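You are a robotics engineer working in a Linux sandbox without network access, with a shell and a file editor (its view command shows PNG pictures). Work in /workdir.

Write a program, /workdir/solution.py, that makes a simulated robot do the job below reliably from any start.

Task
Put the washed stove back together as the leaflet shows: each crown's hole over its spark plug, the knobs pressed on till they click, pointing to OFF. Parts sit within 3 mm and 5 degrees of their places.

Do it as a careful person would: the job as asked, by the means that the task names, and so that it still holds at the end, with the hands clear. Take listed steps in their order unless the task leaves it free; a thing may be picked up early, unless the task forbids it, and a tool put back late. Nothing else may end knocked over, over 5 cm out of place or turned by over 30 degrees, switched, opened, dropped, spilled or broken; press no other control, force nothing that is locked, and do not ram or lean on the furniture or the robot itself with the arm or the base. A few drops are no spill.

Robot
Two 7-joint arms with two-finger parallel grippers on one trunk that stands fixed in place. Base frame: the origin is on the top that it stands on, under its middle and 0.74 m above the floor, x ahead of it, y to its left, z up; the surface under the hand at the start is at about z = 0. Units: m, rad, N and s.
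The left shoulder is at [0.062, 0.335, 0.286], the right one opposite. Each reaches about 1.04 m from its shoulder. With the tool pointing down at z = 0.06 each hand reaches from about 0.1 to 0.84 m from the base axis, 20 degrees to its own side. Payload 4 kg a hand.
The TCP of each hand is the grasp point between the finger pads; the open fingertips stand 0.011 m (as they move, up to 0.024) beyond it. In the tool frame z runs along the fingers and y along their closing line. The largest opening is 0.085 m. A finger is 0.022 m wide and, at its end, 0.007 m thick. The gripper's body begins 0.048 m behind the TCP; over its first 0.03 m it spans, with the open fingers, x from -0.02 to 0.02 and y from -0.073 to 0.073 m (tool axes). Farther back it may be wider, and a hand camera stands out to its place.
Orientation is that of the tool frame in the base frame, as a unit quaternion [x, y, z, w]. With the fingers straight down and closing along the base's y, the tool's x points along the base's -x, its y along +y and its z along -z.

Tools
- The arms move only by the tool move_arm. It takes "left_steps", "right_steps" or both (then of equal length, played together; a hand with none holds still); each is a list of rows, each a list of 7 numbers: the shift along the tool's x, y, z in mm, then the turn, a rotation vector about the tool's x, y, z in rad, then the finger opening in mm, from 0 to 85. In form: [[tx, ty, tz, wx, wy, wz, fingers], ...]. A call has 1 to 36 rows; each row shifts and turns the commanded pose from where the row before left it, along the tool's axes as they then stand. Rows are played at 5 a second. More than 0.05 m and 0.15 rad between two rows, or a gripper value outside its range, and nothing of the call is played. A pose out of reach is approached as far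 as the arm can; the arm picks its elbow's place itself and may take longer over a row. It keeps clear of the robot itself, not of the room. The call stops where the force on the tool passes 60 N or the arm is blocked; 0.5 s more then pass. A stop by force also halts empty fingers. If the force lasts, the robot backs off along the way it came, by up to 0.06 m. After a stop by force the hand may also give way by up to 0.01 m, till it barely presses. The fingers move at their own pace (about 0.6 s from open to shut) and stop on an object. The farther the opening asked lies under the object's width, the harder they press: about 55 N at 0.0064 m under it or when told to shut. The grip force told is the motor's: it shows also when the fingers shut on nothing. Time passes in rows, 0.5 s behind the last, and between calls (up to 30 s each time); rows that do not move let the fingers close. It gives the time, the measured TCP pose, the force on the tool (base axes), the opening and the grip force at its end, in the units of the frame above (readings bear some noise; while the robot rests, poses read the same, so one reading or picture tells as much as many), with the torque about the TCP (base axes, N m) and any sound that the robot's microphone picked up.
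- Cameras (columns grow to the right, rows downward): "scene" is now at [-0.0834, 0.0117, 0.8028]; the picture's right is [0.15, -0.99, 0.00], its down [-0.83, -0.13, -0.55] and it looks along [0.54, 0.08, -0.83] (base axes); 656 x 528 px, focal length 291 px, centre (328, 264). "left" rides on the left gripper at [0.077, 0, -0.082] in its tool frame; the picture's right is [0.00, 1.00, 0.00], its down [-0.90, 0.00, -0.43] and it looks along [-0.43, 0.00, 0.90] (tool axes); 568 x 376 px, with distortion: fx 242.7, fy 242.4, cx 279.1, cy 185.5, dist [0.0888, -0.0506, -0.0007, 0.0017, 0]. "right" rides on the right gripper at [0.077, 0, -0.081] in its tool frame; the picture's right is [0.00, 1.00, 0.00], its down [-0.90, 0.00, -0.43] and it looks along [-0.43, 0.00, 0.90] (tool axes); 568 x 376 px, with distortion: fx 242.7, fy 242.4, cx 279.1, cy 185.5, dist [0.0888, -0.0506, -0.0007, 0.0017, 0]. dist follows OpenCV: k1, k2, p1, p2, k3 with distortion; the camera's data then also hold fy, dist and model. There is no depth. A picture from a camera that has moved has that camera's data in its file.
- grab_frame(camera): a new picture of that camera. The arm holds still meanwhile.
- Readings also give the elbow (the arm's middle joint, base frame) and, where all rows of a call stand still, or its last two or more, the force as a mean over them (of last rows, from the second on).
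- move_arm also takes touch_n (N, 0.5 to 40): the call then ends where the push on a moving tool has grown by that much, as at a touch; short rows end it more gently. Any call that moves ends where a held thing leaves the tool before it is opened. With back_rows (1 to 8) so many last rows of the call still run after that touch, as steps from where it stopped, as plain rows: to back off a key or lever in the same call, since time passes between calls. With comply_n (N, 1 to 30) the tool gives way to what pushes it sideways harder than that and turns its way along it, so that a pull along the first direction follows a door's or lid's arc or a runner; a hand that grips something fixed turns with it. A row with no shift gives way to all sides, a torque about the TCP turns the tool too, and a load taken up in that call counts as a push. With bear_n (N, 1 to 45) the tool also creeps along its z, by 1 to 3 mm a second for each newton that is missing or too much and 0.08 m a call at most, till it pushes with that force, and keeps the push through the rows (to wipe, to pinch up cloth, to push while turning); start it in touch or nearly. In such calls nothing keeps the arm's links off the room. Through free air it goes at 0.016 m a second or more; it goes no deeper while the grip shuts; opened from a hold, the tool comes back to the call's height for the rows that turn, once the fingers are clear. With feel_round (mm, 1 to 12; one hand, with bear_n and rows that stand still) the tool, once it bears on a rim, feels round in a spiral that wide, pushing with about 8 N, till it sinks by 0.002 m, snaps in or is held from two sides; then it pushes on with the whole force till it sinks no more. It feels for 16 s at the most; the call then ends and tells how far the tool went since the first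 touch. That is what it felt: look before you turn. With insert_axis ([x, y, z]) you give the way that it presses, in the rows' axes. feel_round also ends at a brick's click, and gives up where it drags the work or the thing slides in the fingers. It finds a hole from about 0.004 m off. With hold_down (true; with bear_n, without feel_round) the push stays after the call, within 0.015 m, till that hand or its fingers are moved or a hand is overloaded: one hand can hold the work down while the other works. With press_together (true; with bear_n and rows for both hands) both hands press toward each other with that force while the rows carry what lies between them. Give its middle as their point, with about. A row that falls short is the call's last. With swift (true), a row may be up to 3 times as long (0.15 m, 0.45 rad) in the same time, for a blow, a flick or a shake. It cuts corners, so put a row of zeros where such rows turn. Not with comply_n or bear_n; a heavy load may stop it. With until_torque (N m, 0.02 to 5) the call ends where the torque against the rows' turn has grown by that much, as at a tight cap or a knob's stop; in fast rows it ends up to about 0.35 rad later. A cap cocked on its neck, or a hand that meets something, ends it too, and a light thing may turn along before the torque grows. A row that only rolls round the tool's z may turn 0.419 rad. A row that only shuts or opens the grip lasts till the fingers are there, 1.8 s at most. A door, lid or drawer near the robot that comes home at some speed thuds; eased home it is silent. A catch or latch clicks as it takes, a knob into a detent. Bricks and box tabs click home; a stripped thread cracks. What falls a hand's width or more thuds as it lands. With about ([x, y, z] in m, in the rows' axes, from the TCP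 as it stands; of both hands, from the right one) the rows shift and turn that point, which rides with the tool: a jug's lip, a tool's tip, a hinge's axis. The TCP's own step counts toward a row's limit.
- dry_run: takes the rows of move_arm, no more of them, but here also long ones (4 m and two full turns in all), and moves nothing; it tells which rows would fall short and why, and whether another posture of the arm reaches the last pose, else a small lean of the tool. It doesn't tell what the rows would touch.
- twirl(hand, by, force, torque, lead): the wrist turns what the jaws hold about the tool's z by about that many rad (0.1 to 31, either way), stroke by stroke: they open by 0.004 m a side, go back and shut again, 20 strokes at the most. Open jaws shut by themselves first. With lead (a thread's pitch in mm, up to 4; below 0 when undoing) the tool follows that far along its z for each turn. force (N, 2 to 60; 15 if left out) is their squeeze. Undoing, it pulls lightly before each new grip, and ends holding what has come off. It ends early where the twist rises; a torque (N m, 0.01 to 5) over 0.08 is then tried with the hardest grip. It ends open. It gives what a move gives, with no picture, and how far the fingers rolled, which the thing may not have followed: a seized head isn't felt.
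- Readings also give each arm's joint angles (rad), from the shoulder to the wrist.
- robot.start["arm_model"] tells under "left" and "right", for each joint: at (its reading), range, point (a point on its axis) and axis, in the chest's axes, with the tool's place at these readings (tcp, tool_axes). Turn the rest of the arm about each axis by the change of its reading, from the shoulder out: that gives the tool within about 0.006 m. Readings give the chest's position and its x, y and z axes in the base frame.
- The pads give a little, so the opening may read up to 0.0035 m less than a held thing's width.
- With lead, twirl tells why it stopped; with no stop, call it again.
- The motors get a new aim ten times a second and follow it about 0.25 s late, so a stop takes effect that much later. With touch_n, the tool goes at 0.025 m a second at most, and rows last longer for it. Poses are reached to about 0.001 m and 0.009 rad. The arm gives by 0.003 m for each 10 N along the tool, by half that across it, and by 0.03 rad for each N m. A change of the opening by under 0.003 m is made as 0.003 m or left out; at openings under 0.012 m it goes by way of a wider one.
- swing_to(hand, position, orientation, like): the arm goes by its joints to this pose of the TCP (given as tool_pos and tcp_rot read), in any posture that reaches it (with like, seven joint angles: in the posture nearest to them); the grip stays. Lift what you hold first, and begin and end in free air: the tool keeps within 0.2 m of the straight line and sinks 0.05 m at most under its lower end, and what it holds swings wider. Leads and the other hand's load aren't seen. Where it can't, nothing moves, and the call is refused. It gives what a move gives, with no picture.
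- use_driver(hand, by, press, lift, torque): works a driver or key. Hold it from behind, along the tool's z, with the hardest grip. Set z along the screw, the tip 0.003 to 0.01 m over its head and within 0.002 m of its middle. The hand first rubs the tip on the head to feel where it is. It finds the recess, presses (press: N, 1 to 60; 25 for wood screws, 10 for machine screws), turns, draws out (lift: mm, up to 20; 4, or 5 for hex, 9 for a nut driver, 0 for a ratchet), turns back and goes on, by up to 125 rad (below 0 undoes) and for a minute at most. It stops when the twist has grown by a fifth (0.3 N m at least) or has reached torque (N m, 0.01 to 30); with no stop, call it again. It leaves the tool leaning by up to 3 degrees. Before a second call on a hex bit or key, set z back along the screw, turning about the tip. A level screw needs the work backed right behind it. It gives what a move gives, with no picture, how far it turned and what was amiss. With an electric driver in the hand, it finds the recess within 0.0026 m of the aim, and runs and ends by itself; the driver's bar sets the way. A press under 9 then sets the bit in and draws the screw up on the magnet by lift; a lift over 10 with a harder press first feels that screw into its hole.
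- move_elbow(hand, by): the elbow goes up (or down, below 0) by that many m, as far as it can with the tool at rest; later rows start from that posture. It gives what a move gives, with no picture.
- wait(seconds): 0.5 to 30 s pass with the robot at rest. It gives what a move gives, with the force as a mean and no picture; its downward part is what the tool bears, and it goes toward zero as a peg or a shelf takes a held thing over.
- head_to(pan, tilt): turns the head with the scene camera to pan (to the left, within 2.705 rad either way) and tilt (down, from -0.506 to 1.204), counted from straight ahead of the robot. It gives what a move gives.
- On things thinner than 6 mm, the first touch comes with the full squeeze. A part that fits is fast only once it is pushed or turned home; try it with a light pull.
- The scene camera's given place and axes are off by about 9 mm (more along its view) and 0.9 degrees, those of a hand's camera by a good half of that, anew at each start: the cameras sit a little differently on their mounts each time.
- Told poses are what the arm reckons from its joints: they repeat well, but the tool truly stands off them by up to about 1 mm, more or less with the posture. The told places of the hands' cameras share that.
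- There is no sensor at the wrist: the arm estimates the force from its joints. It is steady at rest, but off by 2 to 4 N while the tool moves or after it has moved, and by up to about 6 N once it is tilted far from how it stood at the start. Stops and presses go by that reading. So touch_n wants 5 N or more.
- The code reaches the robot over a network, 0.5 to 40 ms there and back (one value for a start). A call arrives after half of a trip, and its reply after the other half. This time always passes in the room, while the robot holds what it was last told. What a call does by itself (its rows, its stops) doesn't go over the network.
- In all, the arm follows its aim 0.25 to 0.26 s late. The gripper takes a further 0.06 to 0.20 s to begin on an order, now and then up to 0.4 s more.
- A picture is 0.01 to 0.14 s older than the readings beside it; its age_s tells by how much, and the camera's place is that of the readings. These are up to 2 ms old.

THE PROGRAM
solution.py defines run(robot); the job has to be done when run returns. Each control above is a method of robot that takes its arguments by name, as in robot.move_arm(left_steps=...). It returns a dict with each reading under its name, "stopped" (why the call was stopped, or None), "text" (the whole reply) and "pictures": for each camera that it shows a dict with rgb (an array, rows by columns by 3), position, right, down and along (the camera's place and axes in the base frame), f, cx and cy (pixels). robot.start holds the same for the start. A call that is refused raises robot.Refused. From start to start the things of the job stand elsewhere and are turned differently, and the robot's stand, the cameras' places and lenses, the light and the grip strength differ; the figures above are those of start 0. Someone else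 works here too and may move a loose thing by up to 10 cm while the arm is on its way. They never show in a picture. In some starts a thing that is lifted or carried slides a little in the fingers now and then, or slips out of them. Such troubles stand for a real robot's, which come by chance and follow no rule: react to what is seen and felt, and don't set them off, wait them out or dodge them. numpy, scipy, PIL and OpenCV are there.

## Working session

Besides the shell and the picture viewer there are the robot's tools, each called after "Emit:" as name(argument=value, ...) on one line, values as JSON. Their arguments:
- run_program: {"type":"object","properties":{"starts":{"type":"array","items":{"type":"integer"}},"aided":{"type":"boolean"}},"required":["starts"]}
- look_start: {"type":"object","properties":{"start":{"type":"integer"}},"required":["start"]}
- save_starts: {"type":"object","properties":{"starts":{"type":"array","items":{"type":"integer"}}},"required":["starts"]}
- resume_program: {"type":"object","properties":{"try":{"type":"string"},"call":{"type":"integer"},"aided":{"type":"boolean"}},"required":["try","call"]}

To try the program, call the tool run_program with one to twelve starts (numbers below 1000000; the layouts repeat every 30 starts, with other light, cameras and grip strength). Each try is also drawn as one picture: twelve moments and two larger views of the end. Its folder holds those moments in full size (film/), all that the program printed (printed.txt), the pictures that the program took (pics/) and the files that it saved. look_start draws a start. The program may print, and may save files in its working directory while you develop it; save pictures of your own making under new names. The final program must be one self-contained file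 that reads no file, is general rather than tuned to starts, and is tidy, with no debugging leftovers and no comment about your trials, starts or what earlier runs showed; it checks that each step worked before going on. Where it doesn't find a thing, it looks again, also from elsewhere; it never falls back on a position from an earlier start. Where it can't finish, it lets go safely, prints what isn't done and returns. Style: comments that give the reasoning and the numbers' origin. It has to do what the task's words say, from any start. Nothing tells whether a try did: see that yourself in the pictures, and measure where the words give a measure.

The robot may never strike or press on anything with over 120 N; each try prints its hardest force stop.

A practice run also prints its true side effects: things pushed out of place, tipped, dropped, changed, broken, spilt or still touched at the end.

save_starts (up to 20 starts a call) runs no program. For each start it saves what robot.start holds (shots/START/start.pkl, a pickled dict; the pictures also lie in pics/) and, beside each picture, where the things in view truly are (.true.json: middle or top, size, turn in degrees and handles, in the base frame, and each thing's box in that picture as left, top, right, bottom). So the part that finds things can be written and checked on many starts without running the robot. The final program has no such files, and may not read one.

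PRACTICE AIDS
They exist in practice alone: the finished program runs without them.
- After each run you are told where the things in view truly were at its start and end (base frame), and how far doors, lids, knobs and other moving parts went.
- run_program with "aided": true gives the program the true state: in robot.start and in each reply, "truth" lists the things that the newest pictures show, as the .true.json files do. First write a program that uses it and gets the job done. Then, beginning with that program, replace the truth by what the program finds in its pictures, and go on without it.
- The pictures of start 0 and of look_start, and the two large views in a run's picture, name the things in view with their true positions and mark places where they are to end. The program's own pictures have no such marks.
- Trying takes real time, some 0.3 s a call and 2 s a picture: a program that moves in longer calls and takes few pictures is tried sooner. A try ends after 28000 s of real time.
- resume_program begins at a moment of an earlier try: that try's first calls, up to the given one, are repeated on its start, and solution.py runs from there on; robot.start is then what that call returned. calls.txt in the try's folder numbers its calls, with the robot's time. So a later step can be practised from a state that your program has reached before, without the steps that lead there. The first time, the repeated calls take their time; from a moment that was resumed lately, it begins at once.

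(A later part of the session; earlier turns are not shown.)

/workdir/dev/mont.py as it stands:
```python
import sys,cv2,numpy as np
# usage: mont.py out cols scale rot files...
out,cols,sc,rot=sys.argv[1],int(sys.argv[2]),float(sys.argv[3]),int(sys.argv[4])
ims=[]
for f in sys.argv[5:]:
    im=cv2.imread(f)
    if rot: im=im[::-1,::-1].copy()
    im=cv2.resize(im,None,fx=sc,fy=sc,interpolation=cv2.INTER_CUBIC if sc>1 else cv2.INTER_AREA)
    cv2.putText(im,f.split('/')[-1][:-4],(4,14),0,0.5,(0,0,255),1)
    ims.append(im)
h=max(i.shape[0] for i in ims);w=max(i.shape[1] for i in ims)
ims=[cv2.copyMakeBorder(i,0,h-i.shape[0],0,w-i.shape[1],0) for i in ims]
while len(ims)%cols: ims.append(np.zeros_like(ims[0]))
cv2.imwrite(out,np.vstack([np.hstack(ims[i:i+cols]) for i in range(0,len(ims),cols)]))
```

View /workdir/m.png

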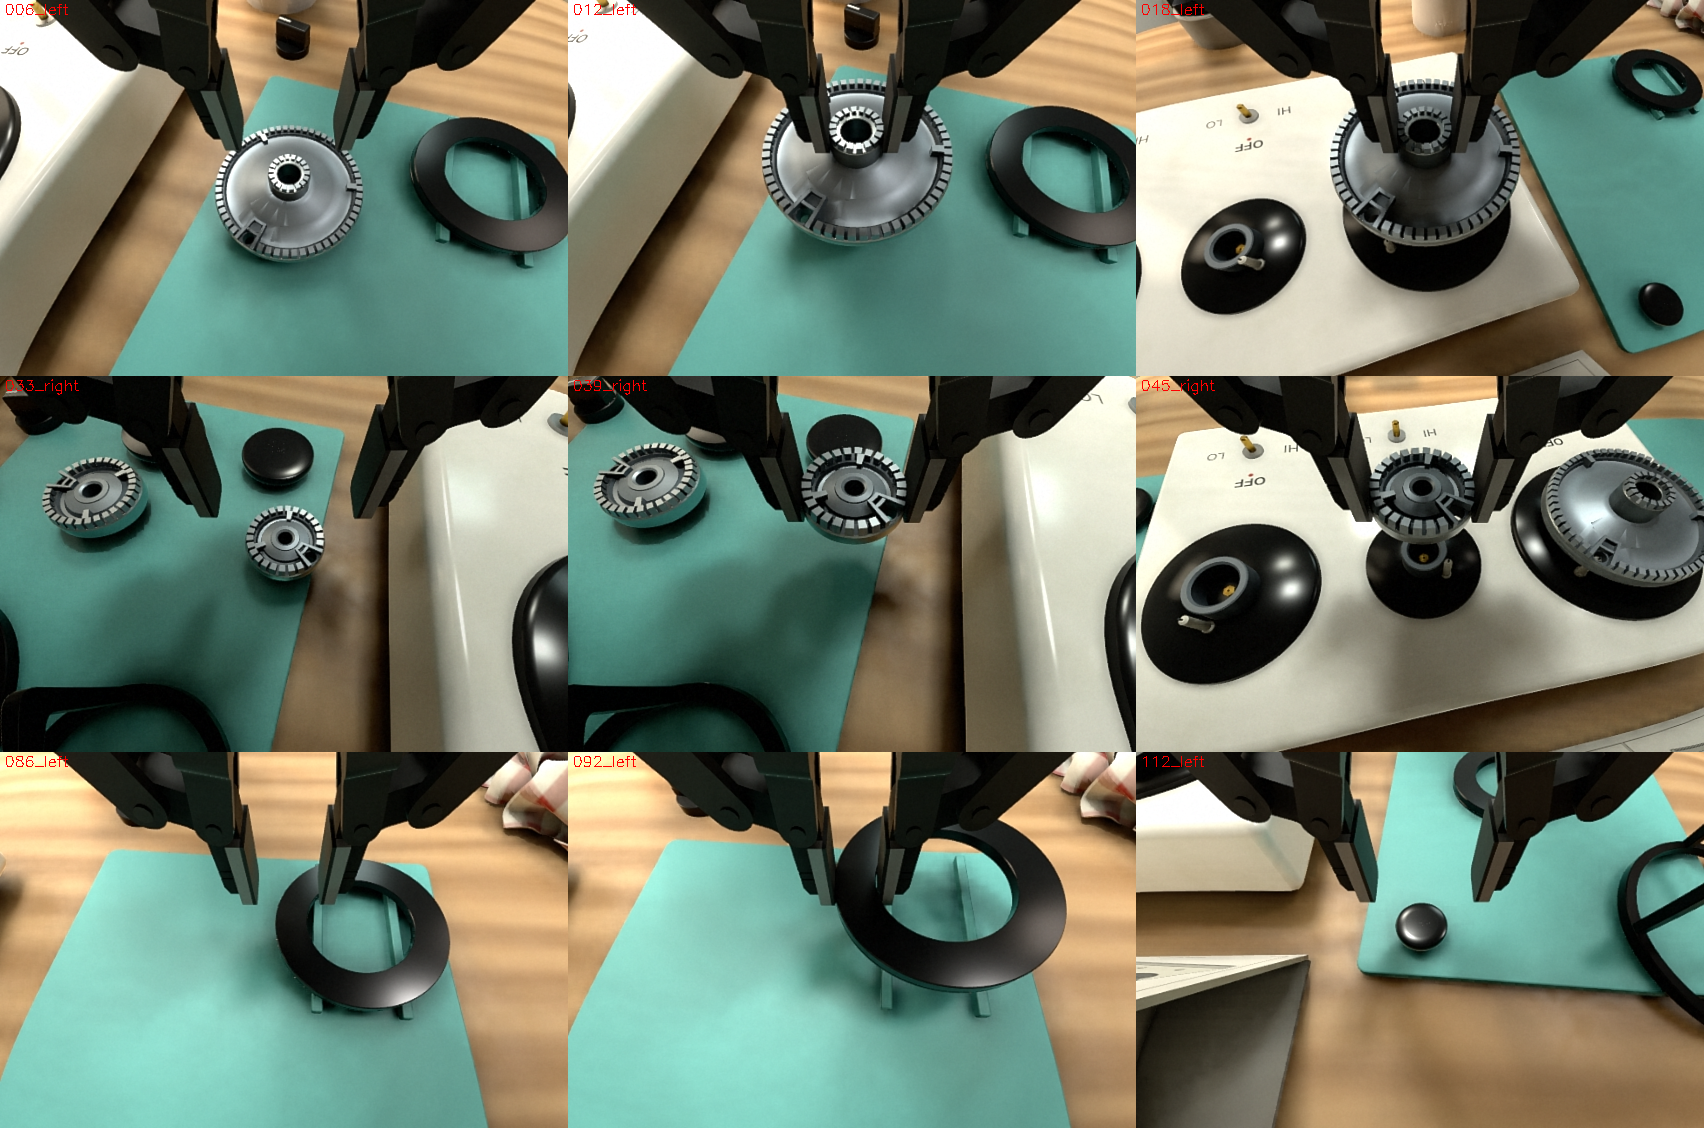

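```bash
cd /workdir; P=runs/006_start0/pics; ls $P/*.png | tail -12 | tr '\n' ' '; python3 dev/mont.py m.png 3 1 1 $P/139_right.png $P/144_right.png $P/150_right.png $P/158_right.png $P/188_right.png $P/193_right.png $P/199_right.png $P/247_left.png $P/257_left.png $P/313_right.png $P/319_right.png $P/324_right.png; ls runs/005_start0/pics/*.png | xargs -n1 basename | tr '\n' ' '
```

```text
runs/006_start0/pics/308_right.png runs/006_start0/pics/310_right.png runs/006_start0/pics/313_right.png runs/006_start0/pics/316_right.png runs/006_start0/pics/319_right.png runs/006_start0/pics/322_right.png runs/006_start0/pics/324_right.png runs/006_start0/pics/326_right.png runs/006_start0/pics/328_right.png runs/006_start0/pics/330_right.png runs/006_start0/pics/333_right.png runs/006_start0/pics/336_right.png 000_left.png 000_right.png 000_scene.png 023_left.png 027_left.png 029_left.png 032_left.png 034_left.png 037_left.png 039_left.png 041_left.png 043_left.png 046_left.png 048_left.png 050_left.png 053_left.png 055_left.png 057_left.png 059_left.png 062_left.png 064_left.png 066_left.png 069_left.png 071_left.png 073_left.png 076_left.png 078_left.png 080_left.png 083_left.png 085_left.png 089_right.png 091_right.png 094_right.png 096_right.png 098_right.png 101_right.png 103_right.png 105_right.png 107_right.png 112_right.png 116_right.png 120_right.png 124_right.png 128_right.png 132_right.png 136_right.png 140_right.png 144_right.png 148_right.png 152_right.png 157_right.png 160_right.png 165_right.png 169_right.png 172_right.png 177_right.png 182_left.png 185_left.png 189_left.png 194_left.png 197_left.png 202_left.png 206_left.png 210_left.png 214_left.png 217_left.png 222_left.png 
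```

View /workdir/m.png

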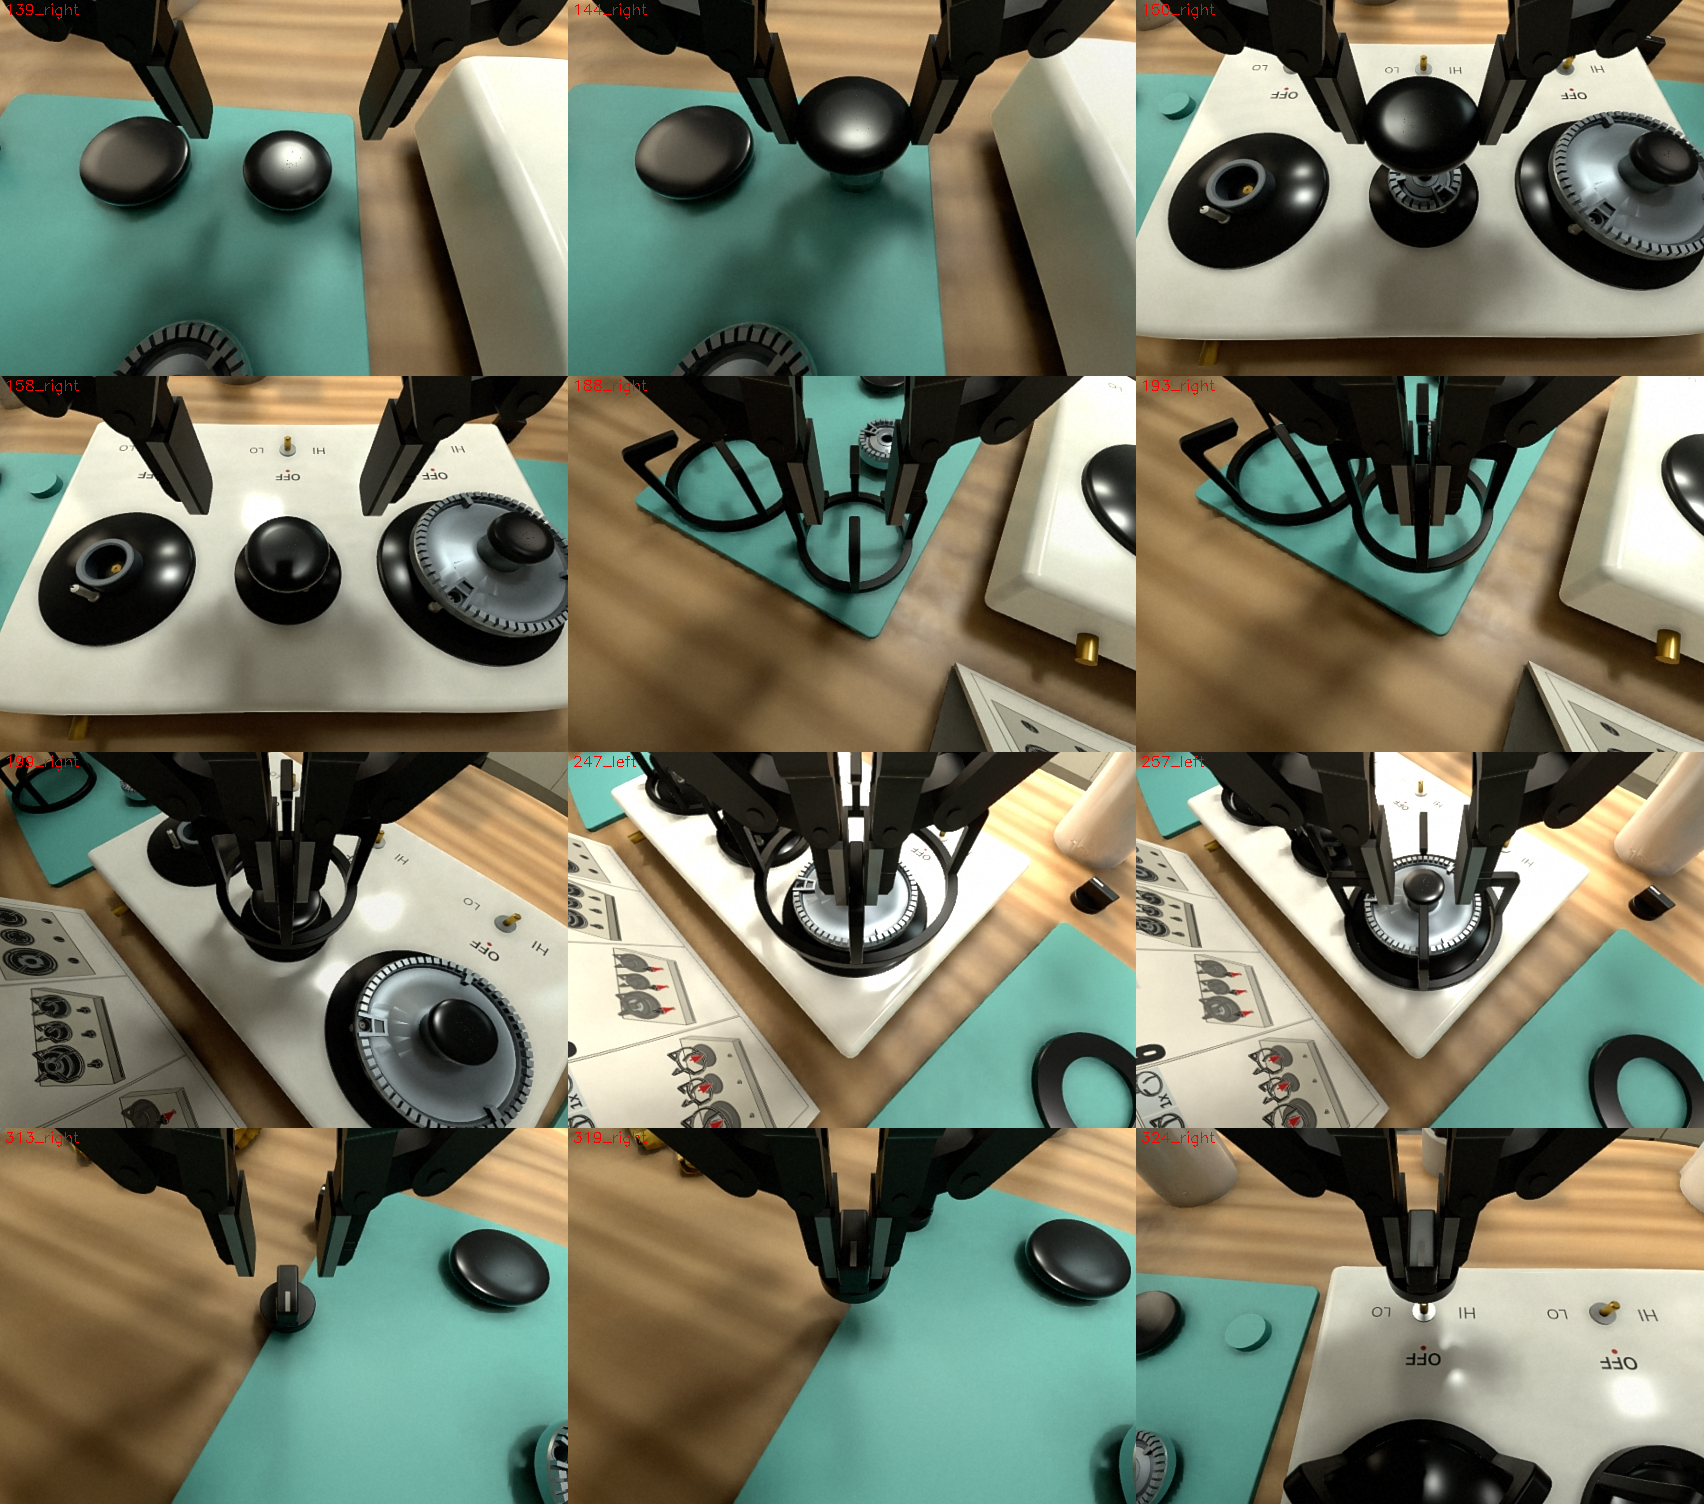

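```bash
cd /workdir; P=runs/005_start0/pics; python3 dev/mont.py m.png 4 0.75 1 $(for n in 112 116 120 124 128 132 136 140 144 148 152 157 160 165 169 172 177; do echo $P/${n}_right.png; done) $(for n in 182 185 189 194 197 202 206 210 214 217 222; do echo $P/${n}_left.png; done); cat dev/ba2.py | head -30
```

```text
import sys; sys.path.insert(0,'dev')
from off import *
from scipy.ndimage import map_coordinates
corr=pickle.load(open('dev/corr0.pkl','rb'))
P='runs/005_start0/pics/'
def C(n,h,P=P): return Cam(loadpic(P+f'{n:03d}_{h}.png'),corr[h])
def ortho(c,ctr,z,half,res=0.00025):
    n=int(2*half/res); g=(np.arange(n)-(n-1)/2)*res
    X=np.stack([ctr[0]-g[:,None]+0*g,ctr[1]-g[None,:]+0*g[:,None],np.full((n,n),z)],-1)
    uv=c.proj(X).astype(np.float32)
    return cv2.remap(c.rgb,uv[...,0],uv[...,1],cv2.INTER_CUBIC)
if __name__=='__main__':
    cams=[C(n,'left') for n in (27,29,32,34,37,39,41,43,46,48,50,53,55,57,64,71,78,80,83,85)]
    def blobs(c,kind):
        f=c.rgb.astype(float)+8; r,g,b=f[...,0],f[...,1],f[...,2]
        m=(r/g>1.5) if kind=='red' else (g/b>1.75)&(r>90)
        n,l,st,ce=cv2.connectedComponentsWithStats(m.astype(np.uint8))
        return ce[1:][st[1:,4]<400]
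    for kind,guess in (('red',[[0.305,y,0.06] for y in (0.215,0.085,-0.035)]),('jet',[[0.405,y,0.065] for y in (0.215,0.085,-0.035)]),('stem',[[0.278,y,0.075] for y in (0.215,0.085,-0.035)])):
        for G in guess:
            G=np.array(G)
            for tol in (14,6,3):
                ps=[];ds=[]
                for c in cams:
                    b=blobs(c,kind)
                    if not len(b): continue
                    e=np.linalg.norm(b-c.proj(G),axis=1)
                    if e.min()<tol: ps.append(c.p); ds.append(c.ray(b[e.argmin()])[0])
                G=tri(ps,ds)
            print(kind,G.round(4),len(ps))
```

View /workdir/m.png

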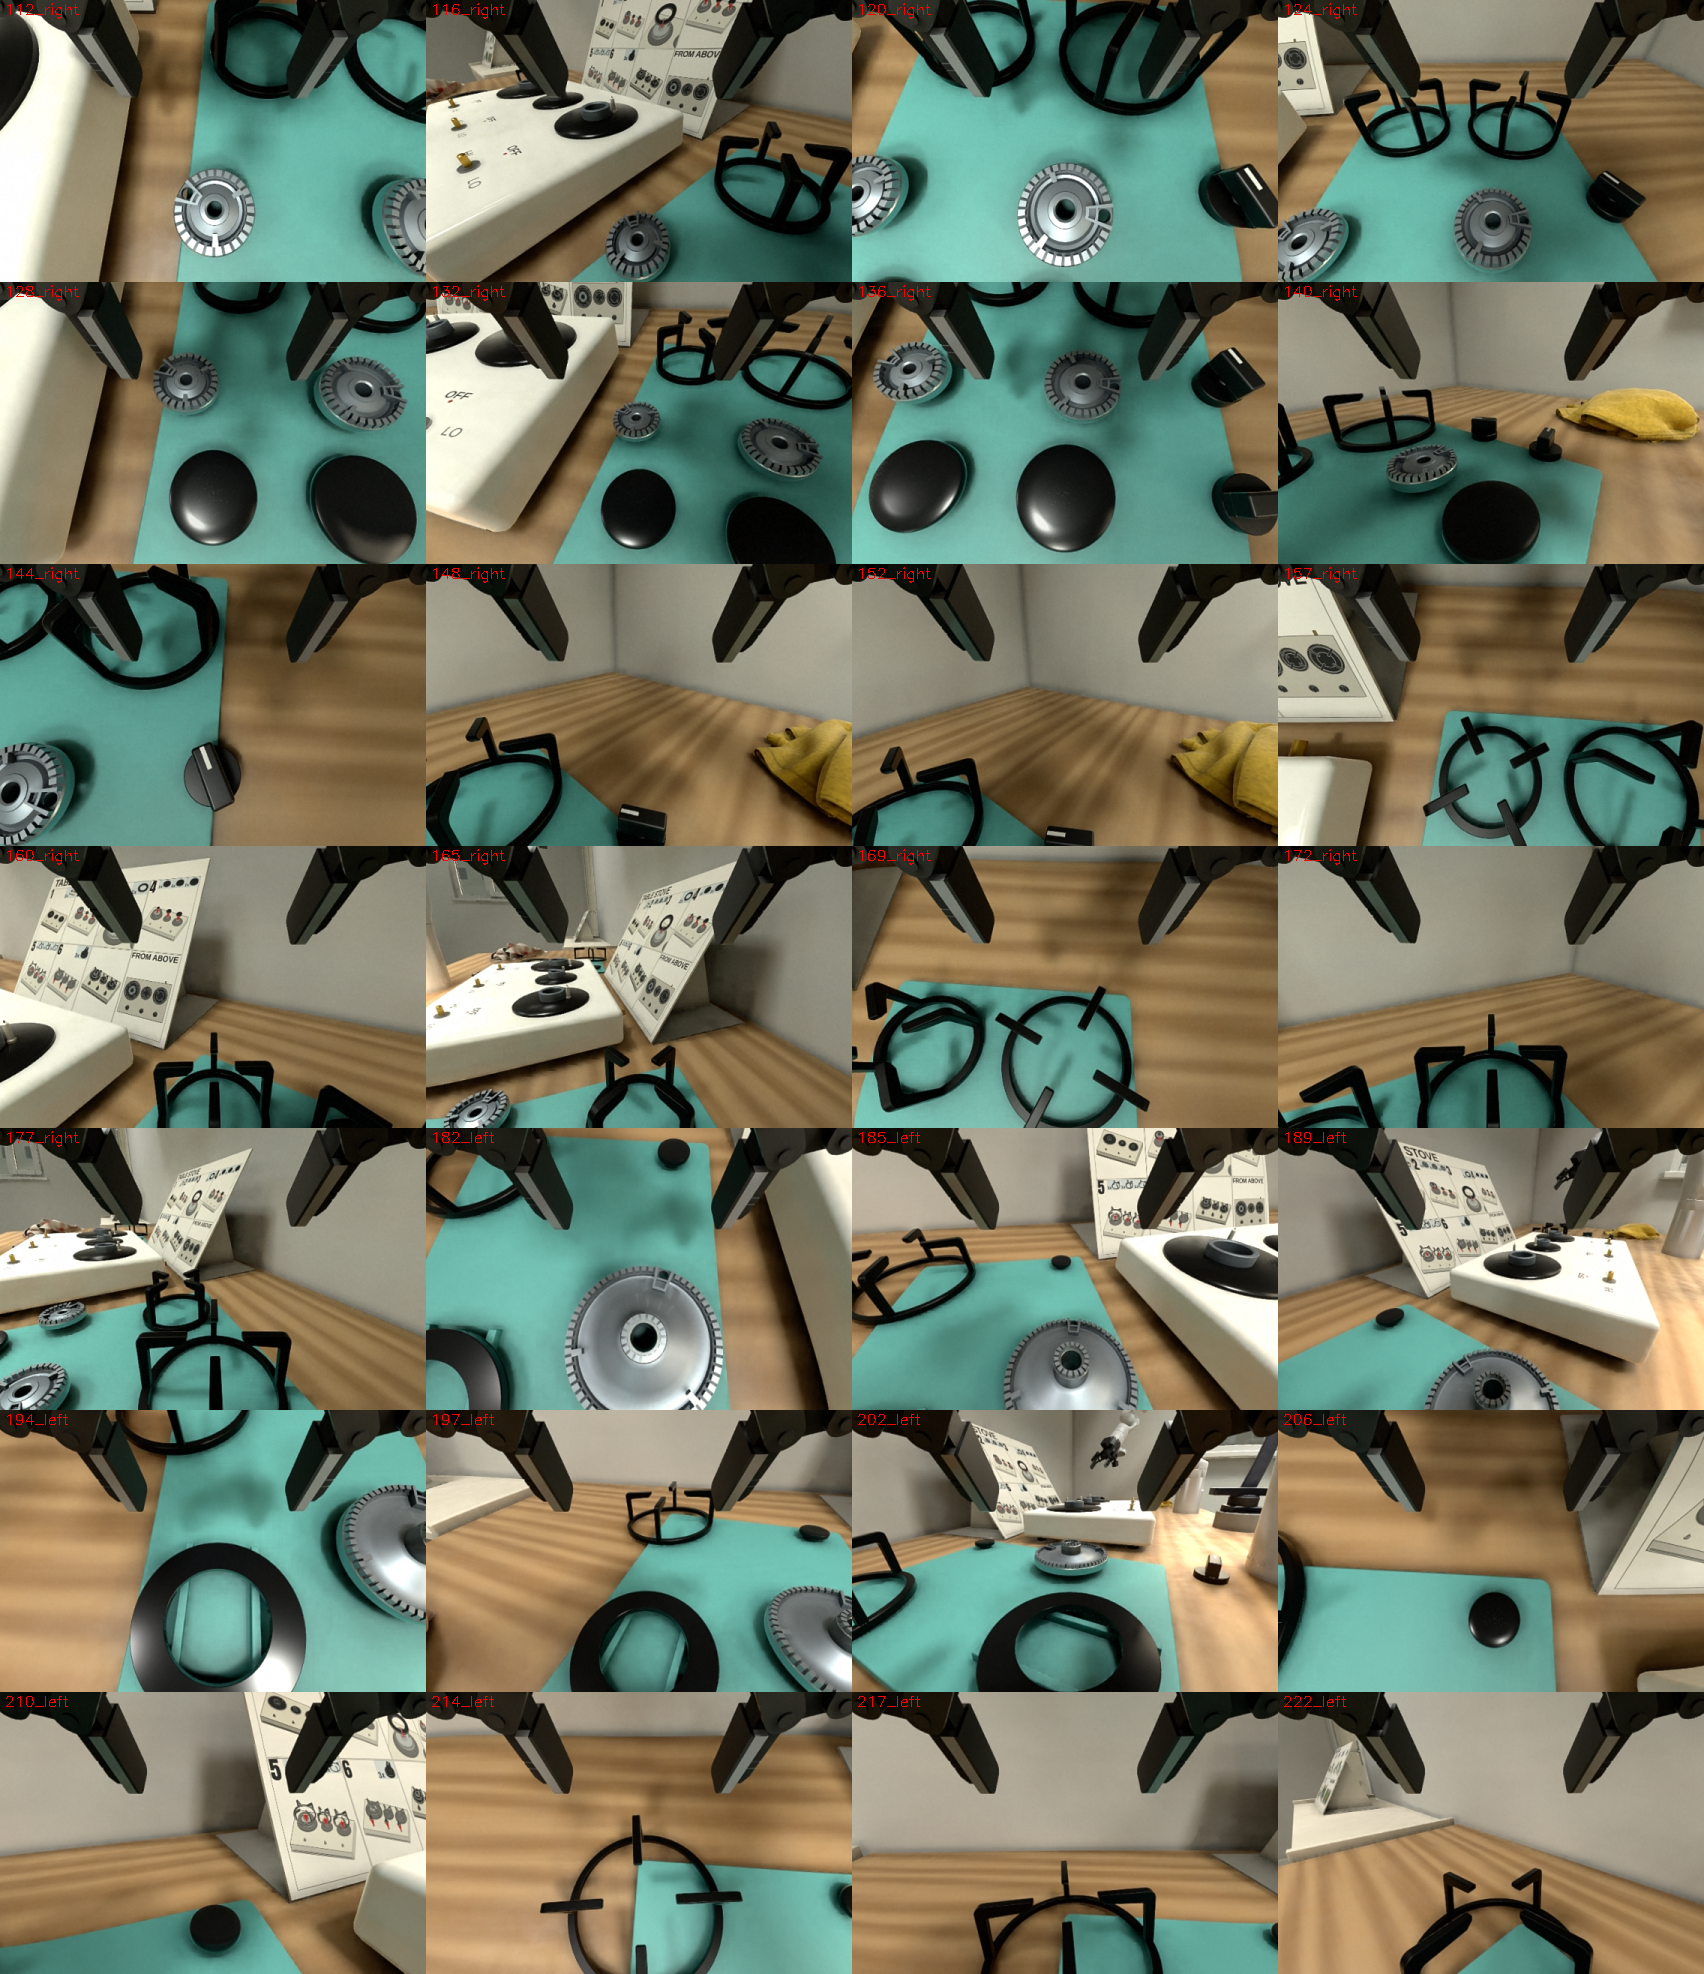

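```bash
cd /workdir
mkdir -p src; python3 - <<'E'
import pickle,numpy as np,json
for s in range(0,40,3):
    d=pickle.load(open(f'shots/{s}/start.pkl','rb'))
    for h in ('left','right'):
        p=d['pictures'][h]; print(s,h,{k:v for k,v in p.items() if k in('f','fy','cx','cy','dist','model')},p['rgb'].shape,d[h+'_tool_pos'],d[h+'_tcp_rot'],d[h+'_joint angles'])
d=pickle.load(open(f'shots/0/start.pkl','rb')); print(json.dumps(d['arm_model'])); print(d.keys())
E
```

```text
0 left {'f': 242.7, 'cx': 279.1, 'cy': 185.5, 'fy': 242.4, 'dist': array([ 0.0888, -0.0506, -0.0007,  0.0017,  0.    ]), 'model': 'radial'} (376, 568, 3) [0.3669, 0.084, 0.3396] [-0.002, 1.0, -0.001, 0.0] [0.401, 0.218, -0.342, 1.52, 0.072, 1.415, 2.391]
0 right {'f': 242.7, 'cx': 279.1, 'cy': 185.5, 'fy': 242.4, 'dist': array([ 0.0888, -0.0506, -0.0007,  0.0017,  0.    ]), 'model': 'radial'} (376, 568, 3) [0.4135, -0.2014, 0.3664] [0.0, 1.0, 0.0, 0.0] [-0.541, 0.375, -1.279, 1.478, 0.358, 1.552, 2.417]
3 left {'f': 242.7, 'cx': 279.1, 'cy': 185.5, 'fy': 242.4, 'dist': array([ 0.0888, -0.0506, -0.0007,  0.0017,  0.    ]), 'model': 'radial'} (376, 568, 3) [0.3656, 0.0846, 0.3661] [-0.001, 1.0, -0.001, 0.0] [0.433, 0.204, -0.304, 1.45, 0.059, 1.496, 2.405]
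3 right {'f': 242.7, 'cx': 279.1, 'cy': 185.5, 'fy': 242.4, 'dist': array([ 0.0888, -0.0506, -0.0007,  0.0017,  0.    ]), 'model': 'radial'} (376, 568, 3) [0.4814, -0.2528, 0.3066] [0.0, 1.0, 0.0, 0.001] [-0.536, 0.531, -1.166, 1.484, 0.489, 1.447, 2.503]
6 left {'f': 242.7, 'cx': 279.1, 'cy': 185.5, 'fy': 242.4, 'dist': array([ 0.0888, -0.0506, -0.0007,  0.0017,  0.    ]), 'model': 'radial'} (376, 568, 3) [0.4513, 0.0862, 0.2862] [0.0, 1.0, 0.0, 0.0] [0.271, 0.421, -0.433, 1.435, 0.178, 1.326, 2.429]
6 right {'f': 242.7, 'cx': 279.1, 'cy': 185.5, 'fy': 242.4, 'dist': array([ 0.0888, -0.0506, -0.0007,  0.0017,  0.    ]), 'model': 'radial'} (376, 568, 3) [0.4983, -0.3599, 0.3075] [-0.001, 1.0, 0.0, 0.0] [0.642, 0.459, 1.108, 1.496, -0.412, 1.44, -2.663]
9 left {'f': 242.7, 'cx': 279.1, 'cy': 185.5, 'fy': 242.4, 'dist': array([ 0.0888, -0.0506, -0.0007,  0.0017,  0.    ]), 'model': 'radial'} (376, 568, 3) [0.3686, 0.072, 0.3499] [0.001, 1.0, 0.001, 0.0] [0.497, 0.23, -0.257, 1.464, 0.059, 1.456, 2.389]
9 right {'f': 242.7, 'cx': 279.1, 'cy': 185.5, 'fy': 242.4, 'dist': array([ 0.0888, -0.0506, -0.0007,  0.0017,  0.    ]), 'model': 'radial'} (376, 568, 3) [0.4411, -0.3184, 0.3348] [0.001, 1.0, 0.0, 0.001] [-0.89, 0.564, -1.518, 1.553, 0.564, 1.557, 2.513]
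12 left {'f': 242.7, 'cx': 279.1, 'cy': 185.5, 'fy': 242.4, 'dist': array([ 0.0888, -0.0506, -0.0007,  0.0017,  0.    ]), 'model': 'radial'} (376, 568, 3) [0.4143, 0.2001, 0.3399] [0.0, 1.0, 0.001, 0.001] [-0.274, 0.237, -0.794, 1.557, 0.173, 1.417, 2.609]
12 right {'f': 242.7, 'cx': 279.1, 'cy': 185.5, 'fy': 242.4, 'dist': array([ 0.0888, -0.0506, -0.0007,  0.0017,  0.    ]), 'model': 'radial'} (376, 568, 3) [0.4112, -0.2061, 0.3569] [-0.001, 1.0, 0.0, 0.0] [-0.574, 0.384, -1.311, 1.515, 0.372, 1.525, 2.409]
15 left {'f': 242.7, 'cx': 279.1, 'cy': 185.5, 'fy': 242.4, 'dist': array([ 0.0888, -0.0506, -0.0007,  0.0017,  0.    ]), 'model': 'radial'} (376, 568, 3) [0.4376, 0.1415, 0.3545] [-0.001, 1.0, 0.0, 0.001] [-0.009, 0.33, -0.675, 1.382, 0.204, 1.499, 2.485]
15 right {'f': 242.7, 'cx': 279.1, 'cy': 185.5, 'fy': 242.4, 'dist': array([ 0.0888, -0.0506, -0.0007,  0.0017,  0.    ]), 'model': 'radial'} (376, 568, 3) [0.4033, -0.2209, 0.3777] [-0.001, 1.0, 0.0, 0.001] [-0.586, 0.262, -1.159, 1.491, 0.241, 1.545, 2.578]
18 left {'f': 242.7, 'cx': 279.1, 'cy': 185.5, 'fy': 242.4, 'dist': array([ 0.0888, -0.0506, -0.0007,  0.0017,  0.    ]), 'model': 'radial'} (376, 568, 3) [0.4383, 0.1407, 0.2864] [0.0, 1.0, -0.001, -0.002] [0.019, 0.361, -0.62, 1.557, 0.209, 1.295, 2.477]
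18 right {'f': 242.7, 'cx': 279.1, 'cy': 185.5, 'fy': 242.4, 'dist': array([ 0.0888, -0.0506, -0.0007,  0.0017,  0.    ]), 'model': 'radial'} (376, 568, 3) [0.4143, -0.1996, 0.3529] [0.001, 1.0, 0.001, 0.001] [-0.466, 0.318, -1.11, 1.515, 0.284, 1.484, 2.492]
21 left {'f': 242.7, 'cx': 279.1, 'cy': 185.5, 'fy': 242.4, 'dist': array([ 0.0888, -0.0506, -0.0007,  0.0017,  0.    ]), 'model': 'radial'} (376, 568, 3) [0.4275, 0.1695, 0.2981] [0.0, 1.0, 0.0, 0.0] [-0.009, 0.284, -0.55, 1.599, 0.154, 1.3, 2.576]
21 right {'f': 242.7, 'cx': 279.1, 'cy': 185.5, 'fy': 242.4, 'dist': array([ 0.0888, -0.0506, -0.0007,  0.0017,  0.    ]), 'model': 'radial'} (376, 568, 3) [0.4562, -0.2963, 0.3509] [0.001, 1.0, 0.0, 0.001] [-0.756, 0.497, -1.356, 1.459, 0.485, 1.566, 2.567]
24 left {'f': 242.7, 'cx': 279.1, 'cy': 185.5, 'fy': 242.4, 'dist': array([ 0.0888, -0.0506, -0.0007,  0.0017,  0.    ]), 'model': 'radial'} (376, 568, 3) [0.403, 0.2217, 0.2923] [0.0, 1.0, 0.0, 0.001] [-0.152, 0.182, -0.541, 1.737, 0.099, 1.248, 2.73]
24 right {'f': 242.7, 'cx': 279.1, 'cy': 185.5, 'fy': 242.4, 'dist': array([ 0.0888, -0.0506, -0.0007,  0.0017,  0.    ]), 'model': 'radial'} (376, 568, 3) [0.4145, -0.2008, 0.3339] [0.001, 1.0, 0.002, 0.001] [-0.48, 0.332, -1.122, 1.569, 0.3, 1.428, 2.475]
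27 left {'f': 242.7, 'cx': 279.1, 'cy': 185.5, 'fy': 242.4, 'dist': array([ 0.0888, -0.0506, -0.0007,  0.0017,  0.    ]), 'model': 'radial'} (376, 568, 3) [0.4286, 0.1671, 0.3353] [-0.001, 1.0, 0.0, 0.0] [-0.077, 0.284, -0.66, 1.496, 0.175, 1.421, 2.552]
27 right {'f': 242.7, 'cx': 279.1, 'cy': 185.5, 'fy': 242.4, 'dist': array([ 0.0888, -0.0506, -0.0007,  0.0017,  0.    ]), 'model': 'radial'} (376, 568, 3) [0.4383, -0.1381, 0.3503] [-0.001, 1.0, 0.0, 0.0] [0.075, 0.318, -0.557, 1.389, 0.166, 1.482, 2.519]
30 left {'f': 242.7, 'cx': 279.1, 'cy': 185.5, 'fy': 242.4, 'dist': array([ 0.0888, -0.0506, -0.0007,  0.0017,  0.    ]), 'model': 'radial'} (376, 568, 3) [0.5367, 0.0855, 0.2756] [0.0, 1.0, 0.0, 0.0] [0.216, 0.618, -0.492, 1.168, 0.281, 1.421, 2.47]
30 right {'f': 242.7, 'cx': 279.1, 'cy': 185.5, 'fy': 242.4, 'dist': array([ 0.0888, -0.0506, -0.0007,  0.0017,  0.    ]), 'model': 'radial'} (376, 568, 3) [0.4032, -0.2217, 0.3501] [0.0, 1.0, 0.0, 0.0] [-0.682, 0.389, -1.4, 1.571, 0.386, 1.506, 2.412]
33 left {'f': 242.7, 'cx': 279.1, 'cy': 185.5, 'fy': 242.4, 'dist': array([ 0.0888, -0.0506, -0.0007,  0.0017,  0.    ]), 'model': 'radial'} (376, 568, 3) [0.3691, 0.0746, 0.3515] [0.0, 1.0, 0.0, 0.0] [0.426, 0.232, -0.34, 1.464, 0.077, 1.457, 2.374]
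33 right {'f': 242.7, 'cx': 279.1, 'cy': 185.5, 'fy': 242.4, 'dist': array([ 0.0888, -0.0506, -0.0007,  0.0017,  0.    ]), 'model': 'radial'} (376, 568, 3) [0.4784, -0.2578, 0.3131] [0.0, 1.0, 0.0, 0.0] [-0.545, 0.501, -1.138, 1.48, 0.454, 1.449, 2.541]
36 left {'f': 242.7, 'cx': 279.1, 'cy': 185.5, 'fy': 242.4, 'dist': array([ 0.0888, -0.0506, -0.0007,  0.0017,  0.    ]), 'model': 'radial'} (376, 568, 3) [0.4323, 0.1586, 0.3441] [-0.001, 1.0, 0.0, 0.0] [-0.119, 0.319, -0.766, 1.449, 0.22, 1.461, 2.494]
36 right {'f': 242.7, 'cx': 279.1, 'cy': 185.5, 'fy': 242.4, 'dist': array([ 0.0888, -0.0506, -0.0007,  0.0017,  0.    ]), 'model': 'radial'} (376, 568, 3) [0.4867, -0.2416, 0.3286] [0.0, 1.0, 0.0, 0.0] [-0.489, 0.534, -1.166, 1.4, 0.487, 1.52, 2.494]
39 left {'f': 242.7, 'cx': 279.1, 'cy': 185.5, 'fy': 242.4, 'dist': array([ 0.0888, -0.0506, -0.0007,  0.0017,  0.    ]), 'model': 'radial'} (376, 568, 3) [0.4441, 0.1187, 0.3152] [0.0, 1.0, 0.0, 0.0] [0.051, 0.389, -0.668, 1.435, 0.241, 1.4, 2.417]
39 right {'f': 242.7, 'cx': 279.1, 'cy': 185.5, 'fy': 242.4, 'dist': array([ 0.0888, -0.0506, -0.0007,  0.0017,  0.    ]), 'model': 'radial'} (376, 568, 3) [0.4579, -0.2934, 0.3474] [0.0, 1.0, 0.0, 0.001] [-0.745, 0.503, -1.351, 1.464, 0.49, 1.557, 2.559]
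{"left": {"at": [0.40177, 0.21764, -0.34208, 1.52088, 0.07156, 1.41476, 2.3918], "range": [[-3.05433, 3.05433], [-2.19911, 2.19911], [-3.05433, 3.05433], [0.03491, 2.53073], [-3.05433, 3.05433], [-2.04204, 2.04204], [-3.05433, 3.05433]], "point": [[0.06, 0.33, -0.1283], [0.0621, 0.3349, 0.0], [0.1064, 0.3231, 0.2055], [0.1439, 0.3006, 0.4113], [0.2906, 0.1558, 0.3796], [0.3673, 0.0846, 0.3633], [0.3671, 0.0841, 0.1958]], "axis": [[0.0, 0.0, -1.0], [0.3911, 0.9204, 0.0], [0.1987, -0.0844, 0.9764], [0.6698, 0.739, -0.0724], [0.7245, -0.6718, -0.1544], [0.6798, 0.7334, -0.0018], [-0.0005, -0.0019, -1.0]], "slides": [false, false, false, false, false, false, false], "tcp": [0.367, 0.0838, 0.0538], "tool_axes": [[-1.0, -0.0024, 0.0005], [-0.0024, 1.0, -0.0019], [-0.0005, -0.0019, -1.0]]}, "right": {"at": [-0.5407, 0.37472, -1.27898, 1.47829, 0.35832, 1.5509, 2.41641], "range": [[-3.05433, 3.05433], [-2.19911, 2.19911], [-3.05433, 3.05433], [0.03491, 2.53073], [-3.05433, 3.05433], [-2.04204, 2.04204], [-3.05433, 3.05433]], "point": [[0.06, -0.33, -0.1283], [0.0572, -0.3346, 0.0], [0.12, -0.3797, 0.1958], [0.1821, -0.4149, 0.3938], [0.3342, -0.2722, 0.3921], [0.4133, -0.2018, 0.3901], [0.4133, -0.2016, 0.2227]], "axis": [[0.0, 0.0, 1.0], [0.5147, 0.8574, 0.0], [-0.3139, 0.1884, -0.9306], [-0.616, 0.7054, 0.3506], [-0.7484, -0.663, 0.0189], [-0.6631, 0.7485, 0.0001], [-0.0007, -0.0007, 1.0]], "slides": [false, false, false, false, false, false, false], "tcp": [0.4134, -0.2015, 0.0806], "tool_axes": [[-1.0, 0.0002, -0.0007], [0.0002, 1.0, 0.0007], [0.0007, 0.0007, -1.0]]}}
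dict_keys(['stopped', 'text', 't', 'left_tool_pos', 'left_tcp_rot', 'left_contact_force', 'left_wrist_torque', 'left_gripper_width', 'left_finger_force', 'left_joint angles', 'left_elbow', 'right_tool_pos', 'right_tcp_rot', 'right_contact_force', 'right_wrist_torque', 'right_gripper_width', 'right_finger_force', 'right_joint angles', 'right_elbow', 'chest position', 'chest axes', 'head pan, tilt', 'pictures', 'arm_model'])
```

```bash
cd /workdir; python3 - <<'E'
import json,numpy as np,cv2
W=1500;H=1000
im=np.full((H,W,3),255,np.uint8)
def px(x,y): return int(W/2-y*900+100),int(H-200-x*900)
col={'knob':(0,0,255),'cap':(255,0,0),'crown':(0,150,0),'ring':(200,0,200),'trivet':(0,0,0),'board':(200,200,0),'table stove':(150,150,150),'leaflet':(0,160,255)}
rows=[l.rstrip() for l in open('tab.txt')]
import re
name=None
for l in rows:
    if l.startswith('=='): name=l; print(l); continue
    m=re.findall(r'-?\d+\.?\d*',l); v=list(map(float,m))
    if v[0]>=30: continue
    c=[c for k,c in col.items() if k in name]; c=c[0] if c else (0,200,200)
    if any(k in name for k in('knob','cap','crown','ring')) or ('trivet' in name and 'board' not in name):
        cv2.circle(im,px(v[1],v[2]),int(v[4]*450),c,1)
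        if 'knob' in name: cv2.putText(im,str(int(v[0]))+('t' if v[8]>0 else ''),px(v[1],v[2]+.01),0,0.35,c)
    else:
        a=np.radians(v[7]); R=np.array([[np.cos(a),-np.sin(a)],[np.sin(a),np.cos(a)]])
        P=np.array([[1,1],[1,-1],[-1,-1],[-1,1]])*np.array(v[4:6])/2@R.T+v[1:3]
        cv2.polylines(im,[np.array([px(*p) for p in P])],True,c,1)
for y in(.335,-.335): cv2.circle(im,px(.062,y),41,(0,0,0),3); cv2.circle(im,px(.062,y),216,(0,0,0),1)
for x in np.arange(-.2,.9,.1): cv2.putText(im,f'{x:.1f}',(2,px(x,0)[1]),0,.4,(0,0,0))
for y in np.arange(-.7,1,.1): cv2.putText(im,f'{y:.1f}',(px(0,y)[0]-10,H-5),0,.4,(0,0,0))
cv2.imwrite('m.png',im)
E
```

```text
== table stove 40
== stove ring 40
== large stove crown 40
== centre stove cap 40
== large trivet 40
== small stove crown 40
== small stove cap 40
== small trivet 40
== medium stove crown 40
== medium stove cap 40
== medium trivet 40
== stove knob 114
== stove leaflet 40
== teal trivet board 40
== teal burner board 2
```

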